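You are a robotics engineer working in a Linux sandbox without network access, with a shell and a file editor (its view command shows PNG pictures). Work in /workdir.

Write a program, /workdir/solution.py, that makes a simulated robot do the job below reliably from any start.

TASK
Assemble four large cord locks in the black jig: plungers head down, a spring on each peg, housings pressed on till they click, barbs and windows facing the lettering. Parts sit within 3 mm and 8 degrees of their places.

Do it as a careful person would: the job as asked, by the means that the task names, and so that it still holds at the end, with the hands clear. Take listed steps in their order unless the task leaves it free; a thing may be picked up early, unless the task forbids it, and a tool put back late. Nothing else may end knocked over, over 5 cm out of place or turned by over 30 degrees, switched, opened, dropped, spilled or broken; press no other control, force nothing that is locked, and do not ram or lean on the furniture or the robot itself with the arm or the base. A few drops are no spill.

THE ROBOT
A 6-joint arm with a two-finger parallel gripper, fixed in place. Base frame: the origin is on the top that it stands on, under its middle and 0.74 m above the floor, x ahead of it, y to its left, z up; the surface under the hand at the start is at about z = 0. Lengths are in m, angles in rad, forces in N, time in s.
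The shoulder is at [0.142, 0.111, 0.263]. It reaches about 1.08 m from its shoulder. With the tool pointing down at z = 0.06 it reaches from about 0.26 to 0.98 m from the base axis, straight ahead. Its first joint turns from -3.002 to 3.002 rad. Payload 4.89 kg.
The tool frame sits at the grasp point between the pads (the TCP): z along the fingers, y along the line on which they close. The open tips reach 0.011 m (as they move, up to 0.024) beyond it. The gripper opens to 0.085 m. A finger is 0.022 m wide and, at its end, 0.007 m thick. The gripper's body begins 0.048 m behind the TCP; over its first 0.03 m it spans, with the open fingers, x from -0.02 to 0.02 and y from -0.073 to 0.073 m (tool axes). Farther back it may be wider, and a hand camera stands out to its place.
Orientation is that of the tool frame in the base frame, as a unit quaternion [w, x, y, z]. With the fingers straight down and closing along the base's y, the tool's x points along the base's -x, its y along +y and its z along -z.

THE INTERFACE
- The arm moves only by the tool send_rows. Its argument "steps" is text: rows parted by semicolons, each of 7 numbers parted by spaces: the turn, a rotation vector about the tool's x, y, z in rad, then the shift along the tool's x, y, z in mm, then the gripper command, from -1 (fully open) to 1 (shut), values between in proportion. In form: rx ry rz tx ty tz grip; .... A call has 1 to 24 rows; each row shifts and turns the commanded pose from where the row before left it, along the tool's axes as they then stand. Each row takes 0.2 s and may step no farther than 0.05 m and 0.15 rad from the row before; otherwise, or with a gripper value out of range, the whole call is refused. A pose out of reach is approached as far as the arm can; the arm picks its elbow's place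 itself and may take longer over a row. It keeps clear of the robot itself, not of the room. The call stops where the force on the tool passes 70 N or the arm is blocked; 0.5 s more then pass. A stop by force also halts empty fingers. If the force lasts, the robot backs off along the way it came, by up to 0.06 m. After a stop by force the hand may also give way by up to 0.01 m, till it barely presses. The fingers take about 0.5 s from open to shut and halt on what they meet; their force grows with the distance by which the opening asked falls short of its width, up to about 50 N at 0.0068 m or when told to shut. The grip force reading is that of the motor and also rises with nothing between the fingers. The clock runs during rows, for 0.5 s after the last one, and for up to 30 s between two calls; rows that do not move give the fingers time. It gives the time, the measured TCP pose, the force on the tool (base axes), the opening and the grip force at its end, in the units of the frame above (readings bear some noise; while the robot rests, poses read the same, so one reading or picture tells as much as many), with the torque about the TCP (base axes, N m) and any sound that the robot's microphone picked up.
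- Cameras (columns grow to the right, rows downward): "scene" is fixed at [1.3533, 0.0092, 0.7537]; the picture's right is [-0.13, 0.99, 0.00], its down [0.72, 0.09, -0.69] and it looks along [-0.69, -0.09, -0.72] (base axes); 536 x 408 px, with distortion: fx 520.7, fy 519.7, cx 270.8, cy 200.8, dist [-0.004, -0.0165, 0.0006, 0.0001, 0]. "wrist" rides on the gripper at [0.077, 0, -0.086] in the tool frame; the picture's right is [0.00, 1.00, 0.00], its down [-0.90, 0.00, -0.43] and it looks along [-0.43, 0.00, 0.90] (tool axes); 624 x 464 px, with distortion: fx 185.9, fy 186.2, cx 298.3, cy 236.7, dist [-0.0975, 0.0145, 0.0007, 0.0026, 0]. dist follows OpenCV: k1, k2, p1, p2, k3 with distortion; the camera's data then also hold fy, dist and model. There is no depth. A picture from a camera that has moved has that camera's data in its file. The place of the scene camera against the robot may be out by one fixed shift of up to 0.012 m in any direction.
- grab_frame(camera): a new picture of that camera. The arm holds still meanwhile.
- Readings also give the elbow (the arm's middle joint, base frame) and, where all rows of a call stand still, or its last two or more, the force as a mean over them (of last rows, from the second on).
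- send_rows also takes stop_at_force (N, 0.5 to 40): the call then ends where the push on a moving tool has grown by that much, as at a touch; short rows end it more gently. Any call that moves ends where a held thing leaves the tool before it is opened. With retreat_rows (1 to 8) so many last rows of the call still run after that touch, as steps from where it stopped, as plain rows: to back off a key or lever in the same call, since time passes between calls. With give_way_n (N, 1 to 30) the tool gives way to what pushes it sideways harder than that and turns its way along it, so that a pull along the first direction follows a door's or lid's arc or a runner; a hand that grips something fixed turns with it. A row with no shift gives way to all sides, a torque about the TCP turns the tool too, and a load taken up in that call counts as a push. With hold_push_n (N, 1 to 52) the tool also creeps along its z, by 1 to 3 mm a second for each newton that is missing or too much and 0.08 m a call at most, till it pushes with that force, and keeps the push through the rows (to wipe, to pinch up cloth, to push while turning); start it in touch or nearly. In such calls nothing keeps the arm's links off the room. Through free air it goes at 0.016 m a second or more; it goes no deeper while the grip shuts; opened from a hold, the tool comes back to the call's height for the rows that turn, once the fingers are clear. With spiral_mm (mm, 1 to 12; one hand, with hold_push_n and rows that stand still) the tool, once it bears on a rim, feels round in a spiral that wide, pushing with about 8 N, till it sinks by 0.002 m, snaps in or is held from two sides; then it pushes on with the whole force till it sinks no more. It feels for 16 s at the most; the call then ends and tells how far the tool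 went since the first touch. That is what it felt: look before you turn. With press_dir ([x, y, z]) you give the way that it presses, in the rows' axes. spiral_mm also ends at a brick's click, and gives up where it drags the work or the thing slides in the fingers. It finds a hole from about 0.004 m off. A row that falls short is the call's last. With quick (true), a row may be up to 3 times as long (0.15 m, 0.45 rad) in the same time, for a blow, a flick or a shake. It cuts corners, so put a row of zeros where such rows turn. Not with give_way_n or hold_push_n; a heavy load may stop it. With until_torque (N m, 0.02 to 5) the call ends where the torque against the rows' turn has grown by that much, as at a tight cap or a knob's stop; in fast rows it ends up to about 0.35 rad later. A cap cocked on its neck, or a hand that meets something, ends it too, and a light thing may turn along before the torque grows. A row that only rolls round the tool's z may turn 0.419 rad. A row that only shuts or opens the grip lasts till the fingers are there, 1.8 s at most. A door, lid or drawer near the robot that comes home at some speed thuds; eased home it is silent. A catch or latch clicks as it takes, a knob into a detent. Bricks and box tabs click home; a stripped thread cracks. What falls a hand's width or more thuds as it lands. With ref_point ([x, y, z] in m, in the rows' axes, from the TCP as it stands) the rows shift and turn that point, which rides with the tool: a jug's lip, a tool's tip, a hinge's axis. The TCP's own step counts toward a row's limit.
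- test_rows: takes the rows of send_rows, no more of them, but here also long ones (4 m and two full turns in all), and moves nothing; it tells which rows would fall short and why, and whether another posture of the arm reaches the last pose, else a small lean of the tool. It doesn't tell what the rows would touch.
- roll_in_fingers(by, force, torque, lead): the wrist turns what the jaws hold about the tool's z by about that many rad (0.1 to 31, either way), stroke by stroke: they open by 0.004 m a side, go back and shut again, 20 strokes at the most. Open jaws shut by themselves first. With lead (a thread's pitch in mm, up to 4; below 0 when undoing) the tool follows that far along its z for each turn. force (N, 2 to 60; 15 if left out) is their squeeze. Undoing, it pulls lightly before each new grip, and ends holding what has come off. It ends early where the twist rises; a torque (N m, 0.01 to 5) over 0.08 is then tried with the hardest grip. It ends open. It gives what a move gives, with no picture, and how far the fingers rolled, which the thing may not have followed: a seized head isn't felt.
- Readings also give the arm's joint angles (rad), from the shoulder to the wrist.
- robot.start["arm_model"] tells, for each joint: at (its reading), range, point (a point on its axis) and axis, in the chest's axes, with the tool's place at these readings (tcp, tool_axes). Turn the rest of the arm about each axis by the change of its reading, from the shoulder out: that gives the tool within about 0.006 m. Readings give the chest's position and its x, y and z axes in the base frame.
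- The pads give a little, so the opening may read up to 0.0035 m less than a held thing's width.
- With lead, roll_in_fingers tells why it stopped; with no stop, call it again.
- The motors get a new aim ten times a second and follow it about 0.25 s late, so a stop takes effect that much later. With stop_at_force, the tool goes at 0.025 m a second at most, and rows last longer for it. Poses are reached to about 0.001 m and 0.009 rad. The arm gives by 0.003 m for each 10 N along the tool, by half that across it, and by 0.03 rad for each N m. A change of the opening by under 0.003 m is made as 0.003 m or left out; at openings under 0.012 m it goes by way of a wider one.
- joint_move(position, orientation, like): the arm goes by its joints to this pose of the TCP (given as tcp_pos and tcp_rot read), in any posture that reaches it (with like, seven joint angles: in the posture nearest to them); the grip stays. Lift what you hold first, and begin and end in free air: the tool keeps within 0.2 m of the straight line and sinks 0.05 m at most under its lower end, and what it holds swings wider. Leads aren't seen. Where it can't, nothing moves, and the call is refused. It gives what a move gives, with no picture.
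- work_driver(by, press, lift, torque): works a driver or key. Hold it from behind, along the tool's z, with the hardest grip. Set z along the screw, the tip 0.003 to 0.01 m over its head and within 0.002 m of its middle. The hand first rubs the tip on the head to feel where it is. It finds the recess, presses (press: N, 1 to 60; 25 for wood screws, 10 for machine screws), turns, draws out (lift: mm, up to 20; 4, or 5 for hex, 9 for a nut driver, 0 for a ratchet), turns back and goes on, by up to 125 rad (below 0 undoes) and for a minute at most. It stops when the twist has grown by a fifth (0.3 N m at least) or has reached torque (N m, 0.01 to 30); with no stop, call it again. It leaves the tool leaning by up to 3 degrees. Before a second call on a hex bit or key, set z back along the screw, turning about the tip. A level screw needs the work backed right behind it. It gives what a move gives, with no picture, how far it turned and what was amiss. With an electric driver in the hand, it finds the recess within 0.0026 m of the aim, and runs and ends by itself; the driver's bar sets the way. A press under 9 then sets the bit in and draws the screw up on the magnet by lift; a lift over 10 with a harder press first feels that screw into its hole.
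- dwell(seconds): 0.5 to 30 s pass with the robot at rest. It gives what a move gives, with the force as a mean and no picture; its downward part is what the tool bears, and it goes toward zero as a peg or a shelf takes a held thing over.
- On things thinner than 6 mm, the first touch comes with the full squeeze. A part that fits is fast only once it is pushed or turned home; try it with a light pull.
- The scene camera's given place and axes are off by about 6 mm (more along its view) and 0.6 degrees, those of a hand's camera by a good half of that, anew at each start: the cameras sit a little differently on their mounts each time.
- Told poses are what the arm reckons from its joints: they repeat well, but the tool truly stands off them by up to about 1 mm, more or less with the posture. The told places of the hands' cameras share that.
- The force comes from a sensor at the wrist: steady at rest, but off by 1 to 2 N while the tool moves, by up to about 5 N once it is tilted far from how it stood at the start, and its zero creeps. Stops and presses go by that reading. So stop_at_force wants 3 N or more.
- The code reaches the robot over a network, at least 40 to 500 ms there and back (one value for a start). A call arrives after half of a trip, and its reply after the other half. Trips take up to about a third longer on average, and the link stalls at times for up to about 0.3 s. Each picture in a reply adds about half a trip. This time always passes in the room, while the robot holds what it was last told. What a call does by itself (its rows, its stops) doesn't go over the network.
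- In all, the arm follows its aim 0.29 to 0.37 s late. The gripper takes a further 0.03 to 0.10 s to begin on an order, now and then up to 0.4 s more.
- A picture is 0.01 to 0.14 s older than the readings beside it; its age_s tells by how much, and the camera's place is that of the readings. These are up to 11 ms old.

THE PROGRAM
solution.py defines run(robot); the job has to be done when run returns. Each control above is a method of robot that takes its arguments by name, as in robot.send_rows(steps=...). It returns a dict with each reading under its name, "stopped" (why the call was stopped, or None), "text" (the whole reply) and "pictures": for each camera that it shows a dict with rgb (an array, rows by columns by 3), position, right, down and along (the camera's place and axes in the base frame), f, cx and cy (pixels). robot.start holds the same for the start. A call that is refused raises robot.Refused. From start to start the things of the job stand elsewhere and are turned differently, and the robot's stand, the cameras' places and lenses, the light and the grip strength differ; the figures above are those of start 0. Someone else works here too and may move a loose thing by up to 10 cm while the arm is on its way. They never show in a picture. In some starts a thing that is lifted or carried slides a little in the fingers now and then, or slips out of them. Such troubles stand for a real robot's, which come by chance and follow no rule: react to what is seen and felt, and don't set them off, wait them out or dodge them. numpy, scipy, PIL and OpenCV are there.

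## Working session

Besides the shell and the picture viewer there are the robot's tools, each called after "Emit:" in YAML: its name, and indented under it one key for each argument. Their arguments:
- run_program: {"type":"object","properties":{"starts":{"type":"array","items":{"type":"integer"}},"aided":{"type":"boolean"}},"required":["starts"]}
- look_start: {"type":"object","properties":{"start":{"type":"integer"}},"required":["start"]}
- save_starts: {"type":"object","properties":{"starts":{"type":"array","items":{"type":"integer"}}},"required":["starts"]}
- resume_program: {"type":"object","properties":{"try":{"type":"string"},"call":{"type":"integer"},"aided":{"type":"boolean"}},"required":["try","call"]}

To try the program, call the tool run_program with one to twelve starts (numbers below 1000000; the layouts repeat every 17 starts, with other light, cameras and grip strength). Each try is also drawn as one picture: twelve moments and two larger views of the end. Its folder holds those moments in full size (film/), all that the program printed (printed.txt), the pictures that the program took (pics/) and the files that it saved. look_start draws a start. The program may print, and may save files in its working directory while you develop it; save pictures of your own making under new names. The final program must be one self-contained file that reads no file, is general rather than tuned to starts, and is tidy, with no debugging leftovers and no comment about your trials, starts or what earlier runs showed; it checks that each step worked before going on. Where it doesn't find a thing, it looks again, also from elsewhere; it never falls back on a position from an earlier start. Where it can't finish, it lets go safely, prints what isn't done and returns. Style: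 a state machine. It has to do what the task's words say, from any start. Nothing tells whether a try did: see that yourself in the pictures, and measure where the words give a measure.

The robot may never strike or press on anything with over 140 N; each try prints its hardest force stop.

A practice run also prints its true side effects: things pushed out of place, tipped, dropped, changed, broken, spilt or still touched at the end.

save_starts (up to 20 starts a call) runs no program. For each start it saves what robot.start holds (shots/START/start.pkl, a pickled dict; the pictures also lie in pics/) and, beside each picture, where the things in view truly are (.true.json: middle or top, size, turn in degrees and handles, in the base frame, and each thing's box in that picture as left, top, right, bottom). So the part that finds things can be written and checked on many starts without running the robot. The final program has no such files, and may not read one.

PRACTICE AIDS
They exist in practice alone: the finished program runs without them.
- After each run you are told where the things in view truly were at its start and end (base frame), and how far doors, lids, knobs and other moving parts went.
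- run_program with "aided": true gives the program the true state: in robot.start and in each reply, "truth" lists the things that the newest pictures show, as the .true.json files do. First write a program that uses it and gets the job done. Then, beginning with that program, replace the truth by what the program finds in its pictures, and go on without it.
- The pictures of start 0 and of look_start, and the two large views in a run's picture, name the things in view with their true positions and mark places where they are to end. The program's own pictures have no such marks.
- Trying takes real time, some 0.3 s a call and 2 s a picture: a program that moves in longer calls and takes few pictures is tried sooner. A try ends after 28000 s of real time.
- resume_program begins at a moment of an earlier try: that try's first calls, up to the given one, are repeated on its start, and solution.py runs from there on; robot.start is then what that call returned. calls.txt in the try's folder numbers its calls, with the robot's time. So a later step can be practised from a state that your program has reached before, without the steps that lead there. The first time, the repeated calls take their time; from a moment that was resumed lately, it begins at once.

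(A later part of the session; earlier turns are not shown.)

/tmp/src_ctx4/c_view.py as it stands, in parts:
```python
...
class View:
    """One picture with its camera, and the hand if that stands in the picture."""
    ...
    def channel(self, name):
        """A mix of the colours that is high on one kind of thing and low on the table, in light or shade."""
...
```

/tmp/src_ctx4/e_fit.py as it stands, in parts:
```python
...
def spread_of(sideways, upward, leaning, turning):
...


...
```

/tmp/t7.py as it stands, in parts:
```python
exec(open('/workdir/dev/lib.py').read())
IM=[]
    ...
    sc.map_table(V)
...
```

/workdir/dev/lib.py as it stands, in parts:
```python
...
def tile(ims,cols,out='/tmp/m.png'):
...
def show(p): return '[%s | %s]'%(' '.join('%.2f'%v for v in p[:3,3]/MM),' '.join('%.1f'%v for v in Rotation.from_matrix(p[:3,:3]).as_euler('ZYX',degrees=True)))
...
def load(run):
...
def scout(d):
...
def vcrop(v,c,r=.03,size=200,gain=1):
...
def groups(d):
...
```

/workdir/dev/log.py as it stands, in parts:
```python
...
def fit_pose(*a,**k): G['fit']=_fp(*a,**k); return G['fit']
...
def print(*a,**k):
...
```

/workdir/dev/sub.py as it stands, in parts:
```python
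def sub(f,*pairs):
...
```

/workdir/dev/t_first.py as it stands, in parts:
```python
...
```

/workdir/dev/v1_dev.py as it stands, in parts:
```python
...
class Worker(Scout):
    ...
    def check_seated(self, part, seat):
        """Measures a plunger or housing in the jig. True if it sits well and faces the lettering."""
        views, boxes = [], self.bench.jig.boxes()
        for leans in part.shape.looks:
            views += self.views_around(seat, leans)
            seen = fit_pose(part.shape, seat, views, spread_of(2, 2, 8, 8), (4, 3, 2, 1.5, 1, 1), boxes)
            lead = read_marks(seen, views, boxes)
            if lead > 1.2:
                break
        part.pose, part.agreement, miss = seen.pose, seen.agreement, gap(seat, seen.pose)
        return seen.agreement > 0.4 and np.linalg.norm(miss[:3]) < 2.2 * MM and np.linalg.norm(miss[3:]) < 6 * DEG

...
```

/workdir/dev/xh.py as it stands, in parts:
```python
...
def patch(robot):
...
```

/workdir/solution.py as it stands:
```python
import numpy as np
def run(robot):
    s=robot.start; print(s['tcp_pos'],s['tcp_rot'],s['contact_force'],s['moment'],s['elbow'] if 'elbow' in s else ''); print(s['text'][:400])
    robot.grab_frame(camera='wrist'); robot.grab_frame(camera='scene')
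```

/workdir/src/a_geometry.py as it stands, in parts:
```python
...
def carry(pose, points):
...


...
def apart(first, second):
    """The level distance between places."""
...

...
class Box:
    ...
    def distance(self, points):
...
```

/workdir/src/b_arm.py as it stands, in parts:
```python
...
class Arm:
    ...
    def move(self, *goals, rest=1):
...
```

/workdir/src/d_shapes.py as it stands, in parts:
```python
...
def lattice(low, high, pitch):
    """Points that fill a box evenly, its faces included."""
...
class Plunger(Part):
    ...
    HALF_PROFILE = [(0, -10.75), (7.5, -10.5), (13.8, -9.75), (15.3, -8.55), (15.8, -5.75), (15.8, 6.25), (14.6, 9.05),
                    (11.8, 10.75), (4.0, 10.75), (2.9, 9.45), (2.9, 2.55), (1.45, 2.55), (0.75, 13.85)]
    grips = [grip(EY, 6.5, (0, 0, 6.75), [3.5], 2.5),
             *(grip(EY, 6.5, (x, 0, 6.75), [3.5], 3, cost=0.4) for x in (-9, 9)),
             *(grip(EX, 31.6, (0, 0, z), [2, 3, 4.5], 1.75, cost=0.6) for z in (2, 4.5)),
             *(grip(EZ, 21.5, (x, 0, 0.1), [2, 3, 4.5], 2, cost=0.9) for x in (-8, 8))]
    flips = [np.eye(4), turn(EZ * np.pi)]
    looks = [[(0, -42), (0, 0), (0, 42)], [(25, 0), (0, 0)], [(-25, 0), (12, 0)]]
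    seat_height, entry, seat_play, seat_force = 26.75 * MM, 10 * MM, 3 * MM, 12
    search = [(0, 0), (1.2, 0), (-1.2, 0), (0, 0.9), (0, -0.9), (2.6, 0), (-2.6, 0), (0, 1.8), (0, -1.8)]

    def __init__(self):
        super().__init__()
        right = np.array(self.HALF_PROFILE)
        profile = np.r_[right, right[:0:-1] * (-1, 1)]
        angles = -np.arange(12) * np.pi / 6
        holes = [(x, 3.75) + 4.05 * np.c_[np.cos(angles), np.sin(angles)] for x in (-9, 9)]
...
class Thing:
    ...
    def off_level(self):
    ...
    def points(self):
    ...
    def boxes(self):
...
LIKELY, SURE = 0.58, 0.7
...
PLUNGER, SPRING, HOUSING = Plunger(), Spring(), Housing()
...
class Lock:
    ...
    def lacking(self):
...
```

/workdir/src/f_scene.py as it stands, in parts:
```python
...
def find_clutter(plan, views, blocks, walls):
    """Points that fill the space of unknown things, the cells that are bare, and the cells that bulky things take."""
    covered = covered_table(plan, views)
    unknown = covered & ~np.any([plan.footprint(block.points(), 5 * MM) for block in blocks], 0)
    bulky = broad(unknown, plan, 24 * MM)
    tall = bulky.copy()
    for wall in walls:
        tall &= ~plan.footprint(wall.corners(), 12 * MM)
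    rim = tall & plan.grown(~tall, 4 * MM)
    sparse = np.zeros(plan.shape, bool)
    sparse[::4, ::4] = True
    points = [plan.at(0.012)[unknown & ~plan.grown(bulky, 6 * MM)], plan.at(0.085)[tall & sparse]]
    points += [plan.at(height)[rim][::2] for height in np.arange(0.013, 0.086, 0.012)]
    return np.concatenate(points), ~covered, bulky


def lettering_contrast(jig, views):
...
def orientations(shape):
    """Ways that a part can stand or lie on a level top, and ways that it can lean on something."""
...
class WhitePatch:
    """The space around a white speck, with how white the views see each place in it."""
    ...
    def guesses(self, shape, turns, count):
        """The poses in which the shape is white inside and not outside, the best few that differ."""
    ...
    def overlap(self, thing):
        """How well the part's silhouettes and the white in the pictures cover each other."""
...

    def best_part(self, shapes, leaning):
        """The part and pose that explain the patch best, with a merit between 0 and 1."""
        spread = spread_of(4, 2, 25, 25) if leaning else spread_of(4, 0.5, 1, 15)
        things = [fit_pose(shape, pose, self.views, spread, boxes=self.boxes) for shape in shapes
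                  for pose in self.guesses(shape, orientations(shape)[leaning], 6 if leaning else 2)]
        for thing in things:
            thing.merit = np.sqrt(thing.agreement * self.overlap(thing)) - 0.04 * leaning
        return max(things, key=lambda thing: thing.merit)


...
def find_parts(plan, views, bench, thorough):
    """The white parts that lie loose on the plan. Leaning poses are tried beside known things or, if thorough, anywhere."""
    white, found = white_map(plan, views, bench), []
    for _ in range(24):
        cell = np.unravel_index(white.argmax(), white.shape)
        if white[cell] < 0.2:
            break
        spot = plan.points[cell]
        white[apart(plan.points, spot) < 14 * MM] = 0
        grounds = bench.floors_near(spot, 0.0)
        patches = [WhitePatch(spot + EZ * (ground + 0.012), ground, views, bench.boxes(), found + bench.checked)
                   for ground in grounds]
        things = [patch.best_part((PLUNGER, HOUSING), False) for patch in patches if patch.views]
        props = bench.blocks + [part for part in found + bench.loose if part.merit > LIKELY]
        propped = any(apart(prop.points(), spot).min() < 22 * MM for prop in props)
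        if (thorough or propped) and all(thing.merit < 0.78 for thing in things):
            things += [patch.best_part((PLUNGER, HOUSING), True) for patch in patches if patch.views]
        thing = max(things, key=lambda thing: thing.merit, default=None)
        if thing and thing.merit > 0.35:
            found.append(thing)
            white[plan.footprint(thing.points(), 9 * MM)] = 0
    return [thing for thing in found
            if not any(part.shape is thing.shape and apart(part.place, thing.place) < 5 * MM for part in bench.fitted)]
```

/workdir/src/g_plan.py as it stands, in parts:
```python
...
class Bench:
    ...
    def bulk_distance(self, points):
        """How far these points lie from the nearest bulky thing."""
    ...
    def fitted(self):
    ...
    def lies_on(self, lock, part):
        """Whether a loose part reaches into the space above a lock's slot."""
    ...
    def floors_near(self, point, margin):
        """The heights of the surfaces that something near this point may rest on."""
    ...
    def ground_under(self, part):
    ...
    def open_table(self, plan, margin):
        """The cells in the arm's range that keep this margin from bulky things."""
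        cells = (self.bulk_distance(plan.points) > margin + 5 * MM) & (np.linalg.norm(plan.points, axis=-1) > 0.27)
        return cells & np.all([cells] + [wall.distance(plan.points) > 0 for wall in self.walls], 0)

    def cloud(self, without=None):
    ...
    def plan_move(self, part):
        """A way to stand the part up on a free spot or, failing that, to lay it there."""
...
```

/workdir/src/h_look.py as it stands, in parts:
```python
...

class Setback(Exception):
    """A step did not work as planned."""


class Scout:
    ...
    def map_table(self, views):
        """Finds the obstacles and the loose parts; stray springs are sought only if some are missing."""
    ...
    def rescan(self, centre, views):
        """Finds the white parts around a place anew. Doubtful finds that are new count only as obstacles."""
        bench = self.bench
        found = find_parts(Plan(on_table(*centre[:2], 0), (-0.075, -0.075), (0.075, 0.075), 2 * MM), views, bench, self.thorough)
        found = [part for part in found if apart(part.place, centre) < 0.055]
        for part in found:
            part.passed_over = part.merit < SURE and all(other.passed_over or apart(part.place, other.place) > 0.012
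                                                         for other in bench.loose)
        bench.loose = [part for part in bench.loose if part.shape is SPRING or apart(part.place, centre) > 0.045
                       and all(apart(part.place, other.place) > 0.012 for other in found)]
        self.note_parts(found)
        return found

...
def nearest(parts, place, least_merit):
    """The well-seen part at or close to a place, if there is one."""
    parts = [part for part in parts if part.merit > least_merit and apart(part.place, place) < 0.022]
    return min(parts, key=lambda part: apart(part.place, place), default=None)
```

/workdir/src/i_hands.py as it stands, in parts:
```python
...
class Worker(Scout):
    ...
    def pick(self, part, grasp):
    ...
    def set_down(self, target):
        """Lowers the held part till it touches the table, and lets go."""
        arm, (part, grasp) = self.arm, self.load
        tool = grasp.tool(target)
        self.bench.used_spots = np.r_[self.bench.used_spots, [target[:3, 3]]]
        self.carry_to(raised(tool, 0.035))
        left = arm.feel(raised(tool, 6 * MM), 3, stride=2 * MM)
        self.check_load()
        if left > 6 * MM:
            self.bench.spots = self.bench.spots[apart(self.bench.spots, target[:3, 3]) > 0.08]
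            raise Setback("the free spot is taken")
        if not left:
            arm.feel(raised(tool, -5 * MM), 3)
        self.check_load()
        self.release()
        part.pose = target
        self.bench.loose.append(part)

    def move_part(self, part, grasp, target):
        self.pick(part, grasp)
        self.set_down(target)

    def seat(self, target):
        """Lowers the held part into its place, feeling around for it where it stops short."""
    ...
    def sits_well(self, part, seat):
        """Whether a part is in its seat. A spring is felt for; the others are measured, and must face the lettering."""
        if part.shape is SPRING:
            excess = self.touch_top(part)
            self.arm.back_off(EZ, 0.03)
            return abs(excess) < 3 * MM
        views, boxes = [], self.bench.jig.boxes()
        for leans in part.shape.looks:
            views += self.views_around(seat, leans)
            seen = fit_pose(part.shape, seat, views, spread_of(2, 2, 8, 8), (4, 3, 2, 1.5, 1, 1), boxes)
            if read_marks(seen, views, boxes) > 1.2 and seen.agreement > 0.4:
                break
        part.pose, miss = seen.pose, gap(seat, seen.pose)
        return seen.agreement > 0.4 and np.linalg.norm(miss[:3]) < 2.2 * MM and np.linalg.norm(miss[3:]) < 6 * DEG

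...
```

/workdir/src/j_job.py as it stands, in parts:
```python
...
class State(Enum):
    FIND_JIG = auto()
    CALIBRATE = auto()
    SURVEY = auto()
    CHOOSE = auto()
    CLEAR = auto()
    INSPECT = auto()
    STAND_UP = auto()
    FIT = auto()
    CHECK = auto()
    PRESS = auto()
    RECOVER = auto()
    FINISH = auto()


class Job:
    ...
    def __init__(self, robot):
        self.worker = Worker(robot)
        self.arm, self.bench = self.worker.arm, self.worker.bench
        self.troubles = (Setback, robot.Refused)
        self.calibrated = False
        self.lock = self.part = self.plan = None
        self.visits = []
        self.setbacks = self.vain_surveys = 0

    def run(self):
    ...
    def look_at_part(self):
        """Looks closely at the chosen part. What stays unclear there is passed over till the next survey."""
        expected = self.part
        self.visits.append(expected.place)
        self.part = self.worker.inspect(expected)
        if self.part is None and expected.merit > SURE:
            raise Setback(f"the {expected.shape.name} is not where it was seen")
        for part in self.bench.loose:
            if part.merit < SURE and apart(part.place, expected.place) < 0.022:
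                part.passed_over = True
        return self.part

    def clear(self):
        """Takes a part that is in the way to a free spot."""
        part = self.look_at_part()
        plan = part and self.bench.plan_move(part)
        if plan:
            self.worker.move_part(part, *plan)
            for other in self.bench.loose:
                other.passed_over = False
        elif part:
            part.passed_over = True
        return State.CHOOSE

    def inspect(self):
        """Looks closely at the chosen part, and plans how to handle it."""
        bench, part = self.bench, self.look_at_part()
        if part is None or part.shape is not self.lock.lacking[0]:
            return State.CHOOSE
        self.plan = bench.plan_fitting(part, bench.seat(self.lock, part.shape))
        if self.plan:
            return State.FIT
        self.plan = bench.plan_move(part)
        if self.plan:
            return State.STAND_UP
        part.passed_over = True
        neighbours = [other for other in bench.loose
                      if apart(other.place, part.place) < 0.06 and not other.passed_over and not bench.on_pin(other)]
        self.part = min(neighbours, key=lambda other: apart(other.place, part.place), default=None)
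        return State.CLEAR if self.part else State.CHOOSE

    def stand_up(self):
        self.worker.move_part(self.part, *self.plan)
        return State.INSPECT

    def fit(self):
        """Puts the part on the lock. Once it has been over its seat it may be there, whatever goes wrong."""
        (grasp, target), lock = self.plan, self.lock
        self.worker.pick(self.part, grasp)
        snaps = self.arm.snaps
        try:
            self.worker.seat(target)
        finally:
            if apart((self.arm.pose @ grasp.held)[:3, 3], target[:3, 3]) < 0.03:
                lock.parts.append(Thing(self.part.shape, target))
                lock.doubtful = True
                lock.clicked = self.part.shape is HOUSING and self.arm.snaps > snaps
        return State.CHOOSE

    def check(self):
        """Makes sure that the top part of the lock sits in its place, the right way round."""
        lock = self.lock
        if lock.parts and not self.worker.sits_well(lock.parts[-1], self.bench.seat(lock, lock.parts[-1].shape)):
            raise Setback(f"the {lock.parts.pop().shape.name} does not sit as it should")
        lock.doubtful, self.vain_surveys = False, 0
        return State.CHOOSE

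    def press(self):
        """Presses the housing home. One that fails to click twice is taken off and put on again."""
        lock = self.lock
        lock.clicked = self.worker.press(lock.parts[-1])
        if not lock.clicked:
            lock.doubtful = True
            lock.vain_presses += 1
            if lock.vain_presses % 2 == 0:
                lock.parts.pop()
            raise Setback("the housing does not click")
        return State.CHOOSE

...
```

```bash
cd /workdir
cat > /tmp/e5.py <<'E'
exec(open('dev/sub.py').read())
sub('src/f_scene.py',
('''    points += [plan.at(height)[rim][::2] for height in np.arange(0.013, 0.086, 0.012)]
    return''','''    points += [plan.at(height)[rim][::2] for height in np.arange(0.013, 0.086, 0.012)]
    around = lattice(plan.low - 0.2, 0.2 - plan.low, 0.015)
    points.append(carry(plan.pose, np.insert(around[(np.abs(around) > -plan.low).any(-1)], 2, 0.085, 1)))
    return'''),
('''    """Points that fill the space of unknown things, the cells that are bare, and the cells that bulky things take."""
''','''    """Points that fill the space of unknown things, the cells that are bare, and the cells that bulky things take.

    What is not seen, on the plan or around it, counts as taken by something bulky.
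    """
'''),
('''    def best_part(self, shapes, leaning):
        """The part and pose that explain the patch best, with a merit between 0 and 1."""
        spread = spread_of(4, 2, 25, 25) if leaning else spread_of(4, 0.5, 1, 15)
        things = [fit_pose(shape, pose, self.views, spread, boxes=self.boxes) for shape in shapes
                  for pose in self.guesses(shape, orientations(shape)[leaning], 6 if leaning else 2)]
        for thing in things:
            thing.merit = np.sqrt(thing.agreement * self.overlap(thing)) - 0.04 * leaning
        return max(things, key=lambda thing: thing.merit)
''','''    def fitted(self, shape, pose, leaning):
        """The part as it fits best near a pose, with a merit between 0 and 1. One view alone proves little."""
        thing = fit_pose(shape, pose, self.views, spread_of(4, 2, 25, 25) if leaning else spread_of(4, 0.5, 1, 15), boxes=self.boxes)
        thing.merit = np.sqrt(thing.agreement * self.overlap(thing)) - 0.04 * leaning - 0.2 * (len(self.views) < 2)
        return thing

    def fits(self, leaning):
        return [self.fitted(shape, pose, leaning) for shape in (PLUNGER, HOUSING)
                for pose in self.guesses(shape, orientations(shape)[leaning], 6 if leaning else 2)]
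'''),
('''        things = [patch.best_part((PLUNGER, HOUSING), False) for patch in patches if patch.views]
''','''        patches = [patch for patch in patches if patch.views]
        things = [thing for patch in patches for thing in patch.fits(leaning=False)]
        things += [patch.fitted(part.shape, part.pose, part.off_level() > 2 * MM) for patch in patches[:1] for part in bench.loose
                   if part.shape is not SPRING and apart(part.place, spot) < 14 * MM]
'''),
('''            things += [patch.best_part((PLUNGER, HOUSING), True) for patch in patches if patch.views]
''','''            things += [thing for patch in patches for thing in patch.fits(leaning=True)]
'''),
('''        grounds = bench.floors_near(spot, 0.0)
        patches = [WhitePatch(spot + EZ * (ground + 0.012), ground, views, bench.boxes(), found + bench.checked)
                   for ground in grounds]
''','''        patches = [WhitePatch(spot + EZ * (ground + 0.012), ground, views, bench.boxes(), found + bench.checked)
                   for ground in bench.floors_near(spot, 0.0)]
'''))
sub('src/g_plan.py',
('''        """The cells in the arm's range that keep this margin from bulky things."""
        cells = (self.bulk_distance(plan.points) > margin + 5 * MM) & (np.linalg.norm(plan.points, axis=-1) > 0.27)
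        return cells & np.all([cells] + [wall.distance(plan.points) > 0 for wall in self.walls], 0)
''','''        """The cells around the jig and in the arm's range that keep this margin from bulky things."""
        return np.all([self.bulk_distance(plan.points) > margin + 5 * MM, np.linalg.norm(plan.points, axis=-1) > 0.27,
                       apart(plan.points, self.jig.place) < 0.42, *(wall.distance(plan.points) > 0 for wall in self.walls)], 0)
'''))
sub('src/d_shapes.py',('26.75 * MM, 10 * MM, 3 * MM, 12','26.75 * MM, 10 * MM, 1.4 * MM, 12'))
sub('src/h_look.py',
('''        """Finds the white parts around a place anew. Doubtful finds that are new count only as obstacles."""
''','''        """Finds the white parts at a place anew, and those beside it as far as they are plain to see."""
'''),
('''        found = [part for part in found if apart(part.place, centre) < 0.055]
        for part in found:
            part.passed_over = part.merit < SURE and all(other.passed_over or apart(part.place, other.place) > 0.012
                                                         for other in bench.loose)
        bench.loose = [part for part in bench.loose if part.shape is SPRING or apart(part.place, centre) > 0.045
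                       and all(apart(part.place, other.place) > 0.012 for other in found)]
''','''        found = [part for part in found if apart(part.place, centre) < (0.055 if part.merit > SURE else SAME_PLACE)]
        bench.loose = [part for part in bench.loose if part.shape is SPRING
                       or apart(part.place, centre) > (SAME_PLACE if part.merit > LIKELY else 0.045)
                       and all(apart(part.place, other.place) > 0.012 for other in found)]
'''),
('apart(part.place, place) < 0.022]','apart(part.place, place) < SAME_PLACE]'),
('''class Setback(Exception):''','''SAME_PLACE = 0.022


class Setback(Exception):'''))
sub('src/i_hands.py',
('''        part.pose, miss = seen.pose, gap(seat, seen.pose)
        return seen.agreement > 0.4 and''','''        part.pose, part.agreement, miss = seen.pose, seen.agreement, gap(seat, seen.pose)
        return seen.agreement > 0.4 and'''))
sub('src/j_job.py',
('''    STAND_UP = auto()''','''    MOVE = auto()'''),
('apart(part.place, expected.place) < 0.022','apart(part.place, expected.place) < SAME_PLACE'),
('''        self.setbacks = self.vain_surveys = 0
''','''        self.setbacks = self.vain_surveys = self.moves = 0
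'''),
('''        """Takes a part that is in the way to a free spot."""
        part = self.look_at_part()
        plan = part and self.bench.plan_move(part)
        if plan:
            self.worker.move_part(part, *plan)
            for other in self.bench.loose:
                other.passed_over = False
        elif part:
            part.passed_over = True
        return State.CHOOSE
''','''        """Plans to take a part that is in the way to a free spot. What proves to be nothing no longer bars the lock."""
        bench, part = self.bench, self.look_at_part()
        self.plan = part and bench.plan_move(part)
        if self.plan:
            for other in bench.loose:
                other.passed_over = False
            return State.MOVE
        if part:
            part.passed_over = True
        else:
            bench.loose = [other for other in bench.loose if other.merit > LIKELY or not bench.lies_on(self.lock, other)]
        return State.CHOOSE
'''),
('''            return State.STAND_UP
''','''            return State.MOVE
'''),
('''    def stand_up(self):
        self.worker.move_part(self.part, *self.plan)
        return State.INSPECT
''','''    def move(self):
        """Sets the part down on a free spot, upright if that can be."""
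        self.moves += 1
        if self.moves % 5 == 0:
            raise Setback("moving parts about does not help")
        grasp, target = self.plan
        self.worker.pick(self.part, grasp)
        self.worker.set_down(target)
        wanted = not self.lock.doubtful and self.part.shape in self.lock.lacking[:1]
        return State.INSPECT if wanted else State.CHOOSE
'''),
('''        self.worker.pick(self.part, grasp)
        snaps = self.arm.snaps
''','''        self.moves = 0
        self.worker.pick(self.part, grasp)
        snaps = self.arm.snaps
'''),
('''        """Makes sure that the top part of the lock sits in its place, the right way round."""
        lock = self.lock
        if lock.parts and not self.worker.sits_well(lock.parts[-1], self.bench.seat(lock, lock.parts[-1].shape)):
            raise Setback(f"the {lock.parts.pop().shape.name} does not sit as it should")
        lock.doubtful, self.vain_surveys = False, 0
        return State.CHOOSE
''','''        """Makes sure that the top part of the lock sits in its place, the right way round. If not, it is taken off."""
        bench, lock = self.bench, self.lock
        if not lock.parts or self.worker.sits_well(lock.parts[-1], bench.seat(lock, lock.parts[-1].shape)):
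            lock.doubtful, self.vain_surveys = False, 0
            return State.CHOOSE
        return self.take_off()

    def take_off(self):
        bench, part = self.bench, self.lock.parts.pop()
        part.ground, part.merit = bench.ground_under(part), SURE
        self.part, self.plan = part, part.agreement > 0.4 and bench.plan_move(part)
        if not self.plan:
            raise Setback(f"the {part.shape.name} does not sit as it should")
        bench.loose.append(part)
        return State.MOVE
'''),
('''            if lock.vain_presses % 2 == 0:
                lock.parts.pop()
            raise Setback("the housing does not click")
''',''),
('''        """Presses the housing home. One that fails to click twice is taken off and put on again."""
        lock = self.lock
''','''        """Presses the housing home."""
        lock = self.lock
'''))
sub('src/i_hands.py',('''    def move_part(self, part, grasp, target):
        self.pick(part, grasp)
        self.set_down(target)

''',''))
E
python /tmp/e5.py; sed -n '/def check(self)/,/def recover/p' src/j_job.py
```

```text
    def check(self):
        """Makes sure that the top part of the lock sits in its place, the right way round. If not, it is taken off."""
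        bench, lock = self.bench, self.lock
        if not lock.parts or self.worker.sits_well(lock.parts[-1], bench.seat(lock, lock.parts[-1].shape)):
            lock.doubtful, self.vain_surveys = False, 0
            return State.CHOOSE
        return self.take_off()

    def take_off(self):
        bench, part = self.bench, self.lock.parts.pop()
        part.ground, part.merit = bench.ground_under(part), SURE
        self.part, self.plan = part, part.agreement > 0.4 and bench.plan_move(part)
        if not self.plan:
            raise Setback(f"the {part.shape.name} does not sit as it should")
        bench.loose.append(part)
        return State.MOVE

    def press(self):
        """Presses the housing home."""
        lock = self.lock
        lock.clicked = self.worker.press(lock.parts[-1])
        if not lock.clicked:
            lock.doubtful = True
            lock.vain_presses += 1
        return State.CHOOSE

    def recover(self):
```

```bash
cd /workdir; cat > /tmp/e6.py <<'E'
exec(open('dev/sub.py').read())
sub('src/j_job.py',
('''    PRESS = auto()''','''    TAKE_OFF = auto()
    PRESS = auto()'''),
('''        """Makes sure that the top part of the lock sits in its place, the right way round. If not, it is taken off."""
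        bench, lock = self.bench, self.lock
        if not lock.parts or self.worker.sits_well(lock.parts[-1], bench.seat(lock, lock.parts[-1].shape)):
            lock.doubtful, self.vain_surveys = False, 0
            return State.CHOOSE
        return self.take_off()

    def take_off(self):
        bench, part = self.bench, self.lock.parts.pop()
        part.ground, part.merit = bench.ground_under(part), SURE
''','''        """Makes sure that the top part of the lock sits in its place, the right way round."""
        lock = self.lock
        if lock.parts and not self.worker.sits_well(lock.parts[-1], self.bench.seat(lock, lock.parts[-1].shape)):
            return State.TAKE_OFF
        lock.doubtful, self.vain_surveys = False, 0
        return State.TAKE_OFF if lock.vain_presses == 2 else State.CHOOSE

    def take_off(self):
        """Plans to take the top part off the lock again; if it was not seen there, it has to be sought."""
        bench, part = self.bench, self.lock.parts.pop()
        self.lock.doubtful, self.lock.vain_presses = True, 0
        part.ground = bench.ground_under(part)
'''))
sub('src/i_hands.py',
('''        part.pose = target
        self.bench.loose.append(part)
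''','''        part.pose, part.ground, part.merit, part.passed_over = target, 0.0, 0.8, False
        self.bench.loose.append(part)
'''))
E
python /tmp/e6.py; ./mk.sh; python dev/t_first.py 021_start9 023_start6 024_start45 025_start49 025_start53 025_start55 025_start56 025_start59; python /tmp/t7.py; grep -n "!!\|STOP" -B3 runs/025_start55/log.txt | cut -c1-170
```

```text
2338 solution.py
start9 19s 8 h0.79 h0.84 h0.84 h0.86 p0.54 p0.70 p0.75 p0.77 ||  
start6 16s 8 h0.82 h0.82 h0.85 h0.88 p0.71 p0.76 p0.78 p0.80 ||  
start45 17s 8 h0.82 h0.82 h0.83 h0.86 p0.61 p0.69 p0.72 p0.79 ||  P 0.47(0.40) d[ 0.8 11.   5.6] tilt 124/90 h
start49 19s 8 h0.71 h0.76 h0.81 h0.84 p0.61 p0.71 p0.75 p0.75 ||  p0.36@0.14
start53 12s 6 h0.73 h0.78 h0.80 h0.82 p0.63 p0.71 ||  P 0.45(0.36) d[-3.8 -1.2  0.1] tilt 0/0 p ; P 0.38(0.29) d[1.4 3.8 0.3] tilt 0/0 p ; P 0.44(0.32) d[ 5.9 -5.8  0.3] tilt 0/0 p
start55 19s 8 h0.80 h0.84 h0.88 h0.88 p0.52 p0.77 p0.78 p0.78 ||  H 0.56(0.53) d[1.7 3.7 6.2] tilt 70/90 h
start56 17s 7 h0.80 h0.82 h0.83 h0.84 p0.72 p0.73 p0.76 ||  P 0.39(0.33) d[0.2 3.2 0.4] tilt 0/0 p
start59 15s 6 h0.77 h0.81 h0.81 p0.60 p0.69 p0.71 ||  H 0.54(0.42) d[-1.2 -3.6 -0.3] tilt 90/90 h ; P 0.38(0.33) d[ 4.6 -7.   0.2] tilt 0/0 p ; H 0.39(0.24) d[3.3 6.5 1.3] tilt 0/0 p ; H 0.55(0.41) d[1.7 8.8 7.8] tilt 18/90 h
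['inspect102']
3 [('plunger', np.float64(0.67), '[700.70 -278.29 10.85 | 159.4 0.1 -0.4]', False)]
['inspect37']
3 [('plunger', np.float32(0.72), '[610.21 -239.89 10.50 | 56.6 0.2 0.6]', False)]
5 [('plunger', np.float32(0.68), '[610.13 -239.89 10.53 | 56.8 0.1 0.8]', False)]
165- 629 1194 pick w13.7 o25.7 tilt 0 camz 0.00 held [0.0 0.0 18.1 | 0.0 0.0 180.0] under 7.9
166- 632 1199    there True 0.87 [-0.22 -0.21  0.01]
167- 641 1213    lifted w 13.7 [559.3 -130.0 33.5 | 160.0 -0.0 -0.1] true [ 559 -130   34] y160 t0 d[-0.3  0.   0.5]
168: 642 1216    STOP stopped in row 9: the held thing left the tool; the commanded pose is now the measured one [] w 0.0 None
169: 642 1216 !! fit: stopped on the way
--
176- 674 1285 pick w43.2 o55.2 tilt 45 camz -0.71 held [5.0 0.0 18.5 | 90.0 0.0 135.0] under 0.4
177- 678 1298 NEW large lock housing [0.626, -0.194, 0.007] 144.0 90
178- 678 1298    there False 0.07 [-1.08 -1.57 -0.02]
179: 678 1298 !! stand_up: the housing has moved
--
211- 796 1544    push 20 under 50.7 [-4.   0.8 20.5] None
212- 797 1547    push 32 under 49.8 [-7.3  2.1 32.7] snap
213- 799 1549 == finish 3 housing
214: 803 1554 !! clicked 4 setbacks 2 cpu 138
215: 803 1554 !! calls 803 pics 189 t 1553
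```

```bash
cd /workdir; cat > /tmp/t9.py <<'E'
exec(open('/workdir/dev/lib.py').read())
IM=[]
for run,cs in (('025_start53',[(.794,-.33),(.639,.046)]),('025_start59',[(.715,.05),(.564,-.252)]),('025_start56',[(.82,-.001),(.565,-.001)])):
    d=load(run); g=groups(d); sc=scout(d); b=sc.bench
    k=[k for k in g if k.startswith('calibrate')][0]
    A=[x['view'] for x in g[k]]; V=A[:-7]
    sc.map_table(V)
    for c in cs:
        c=np.r_[c,.011]; P=WhitePatch(c,0,V,b.boxes(),[]); print(run,c,len(P.views),[(p.shape.name[0],round(float(p.merit),2),show(p.pose)) for p in b.loose if apart(p.place,c)<.02])
        W=P.views[:4]; row=[vcrop(v,c,.04,150) for v in W]+[np.zeros((150,150,3))]*(4-len(W))
        for v in W:
            w=View.__new__(View); w.__dict__.update(v.__dict__); w.rgb=np.dstack([v.channel('speck')*255]*3); row.append(vcrop(w,c,.04,150))
        IM+=row+[np.zeros((150,150,3))]*(4-len(W))
tile(IM,8)
E
python /tmp/t9.py
```

```text
025_start53 [ 0.79 -0.33  0.01] 5 [('p', 0.45, '[790.20 -331.25 10.47 | 119.2 0.1 -0.0]'), ('p', 0.44, '[799.86 -335.78 10.72 | 132.8 -0.0 0.0]')]
025_start53 [0.64 0.05 0.01] 4 [('p', 0.38, '[640.38 49.78 10.66 | 172.4 0.2 -0.2]')]
025_start59 [0.71 0.05 0.01] 5 [('p', 0.6, '[714.93 50.10 10.20 | 157.0 0.0 -0.3]')]
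025_start59 [ 0.56 -0.25  0.01] 3 [('h', 0.54, '[562.80 -255.62 6.73 | 144.5 -0.2 89.8]'), ('h', 0.55, '[565.74 -243.21 14.76 | -21.8 16.7 -6.2]')]
025_start56 [ 0.82 -0.    0.01] 5 [('p', 0.73, '[820.77 0.06 10.81 | 65.8 -0.2 -0.6]')]
025_start56 [ 0.56 -0.    0.01] 3 [('p', 0.39, '[565.19 2.23 10.76 | 15.6 0.0 0.0]')]
```

View /tmp/m.png

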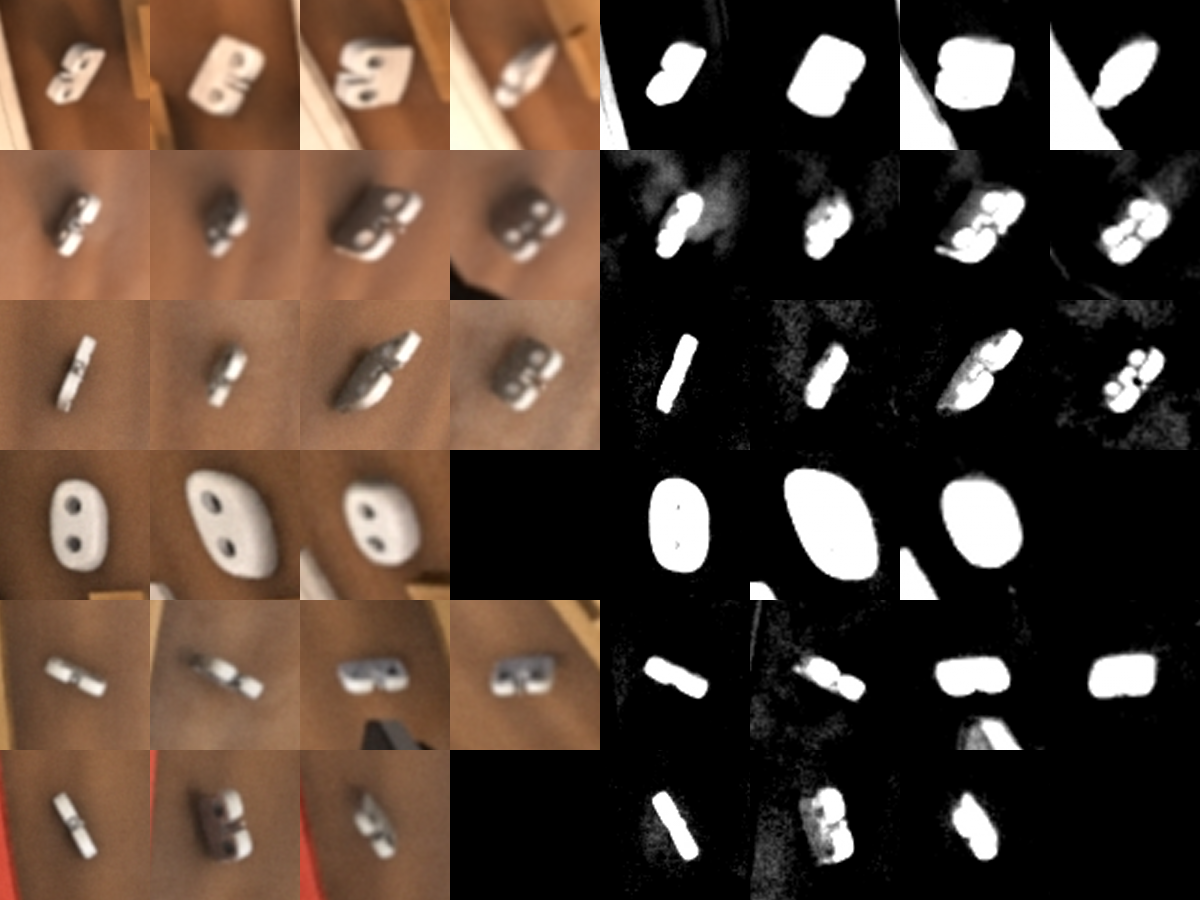

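```bash
cd /workdir && ls && cat mk.sh && wc -l src/*.py
```

```text
dev
mk.sh
pics
runs
shots
solution.py
src
start0
#!/bin/bash
cd /workdir; if [ "$1" = final ]; then cat src/*.py > solution.py; else cat src/*.py dev/rec.py dev/log.py $1 > solution.py; fi; python -c "import solution" && wc -l solution.py
   123 src/a_geometry.py
   206 src/b_arm.py
   212 src/c_view.py
   345 src/d_shapes.py
   119 src/e_fit.py
   251 src/f_scene.py
   112 src/f_springs.py
   296 src/g_plan.py
   218 src/h_look.py
   152 src/i_hands.py
   232 src/j_job.py
  2266 total
```

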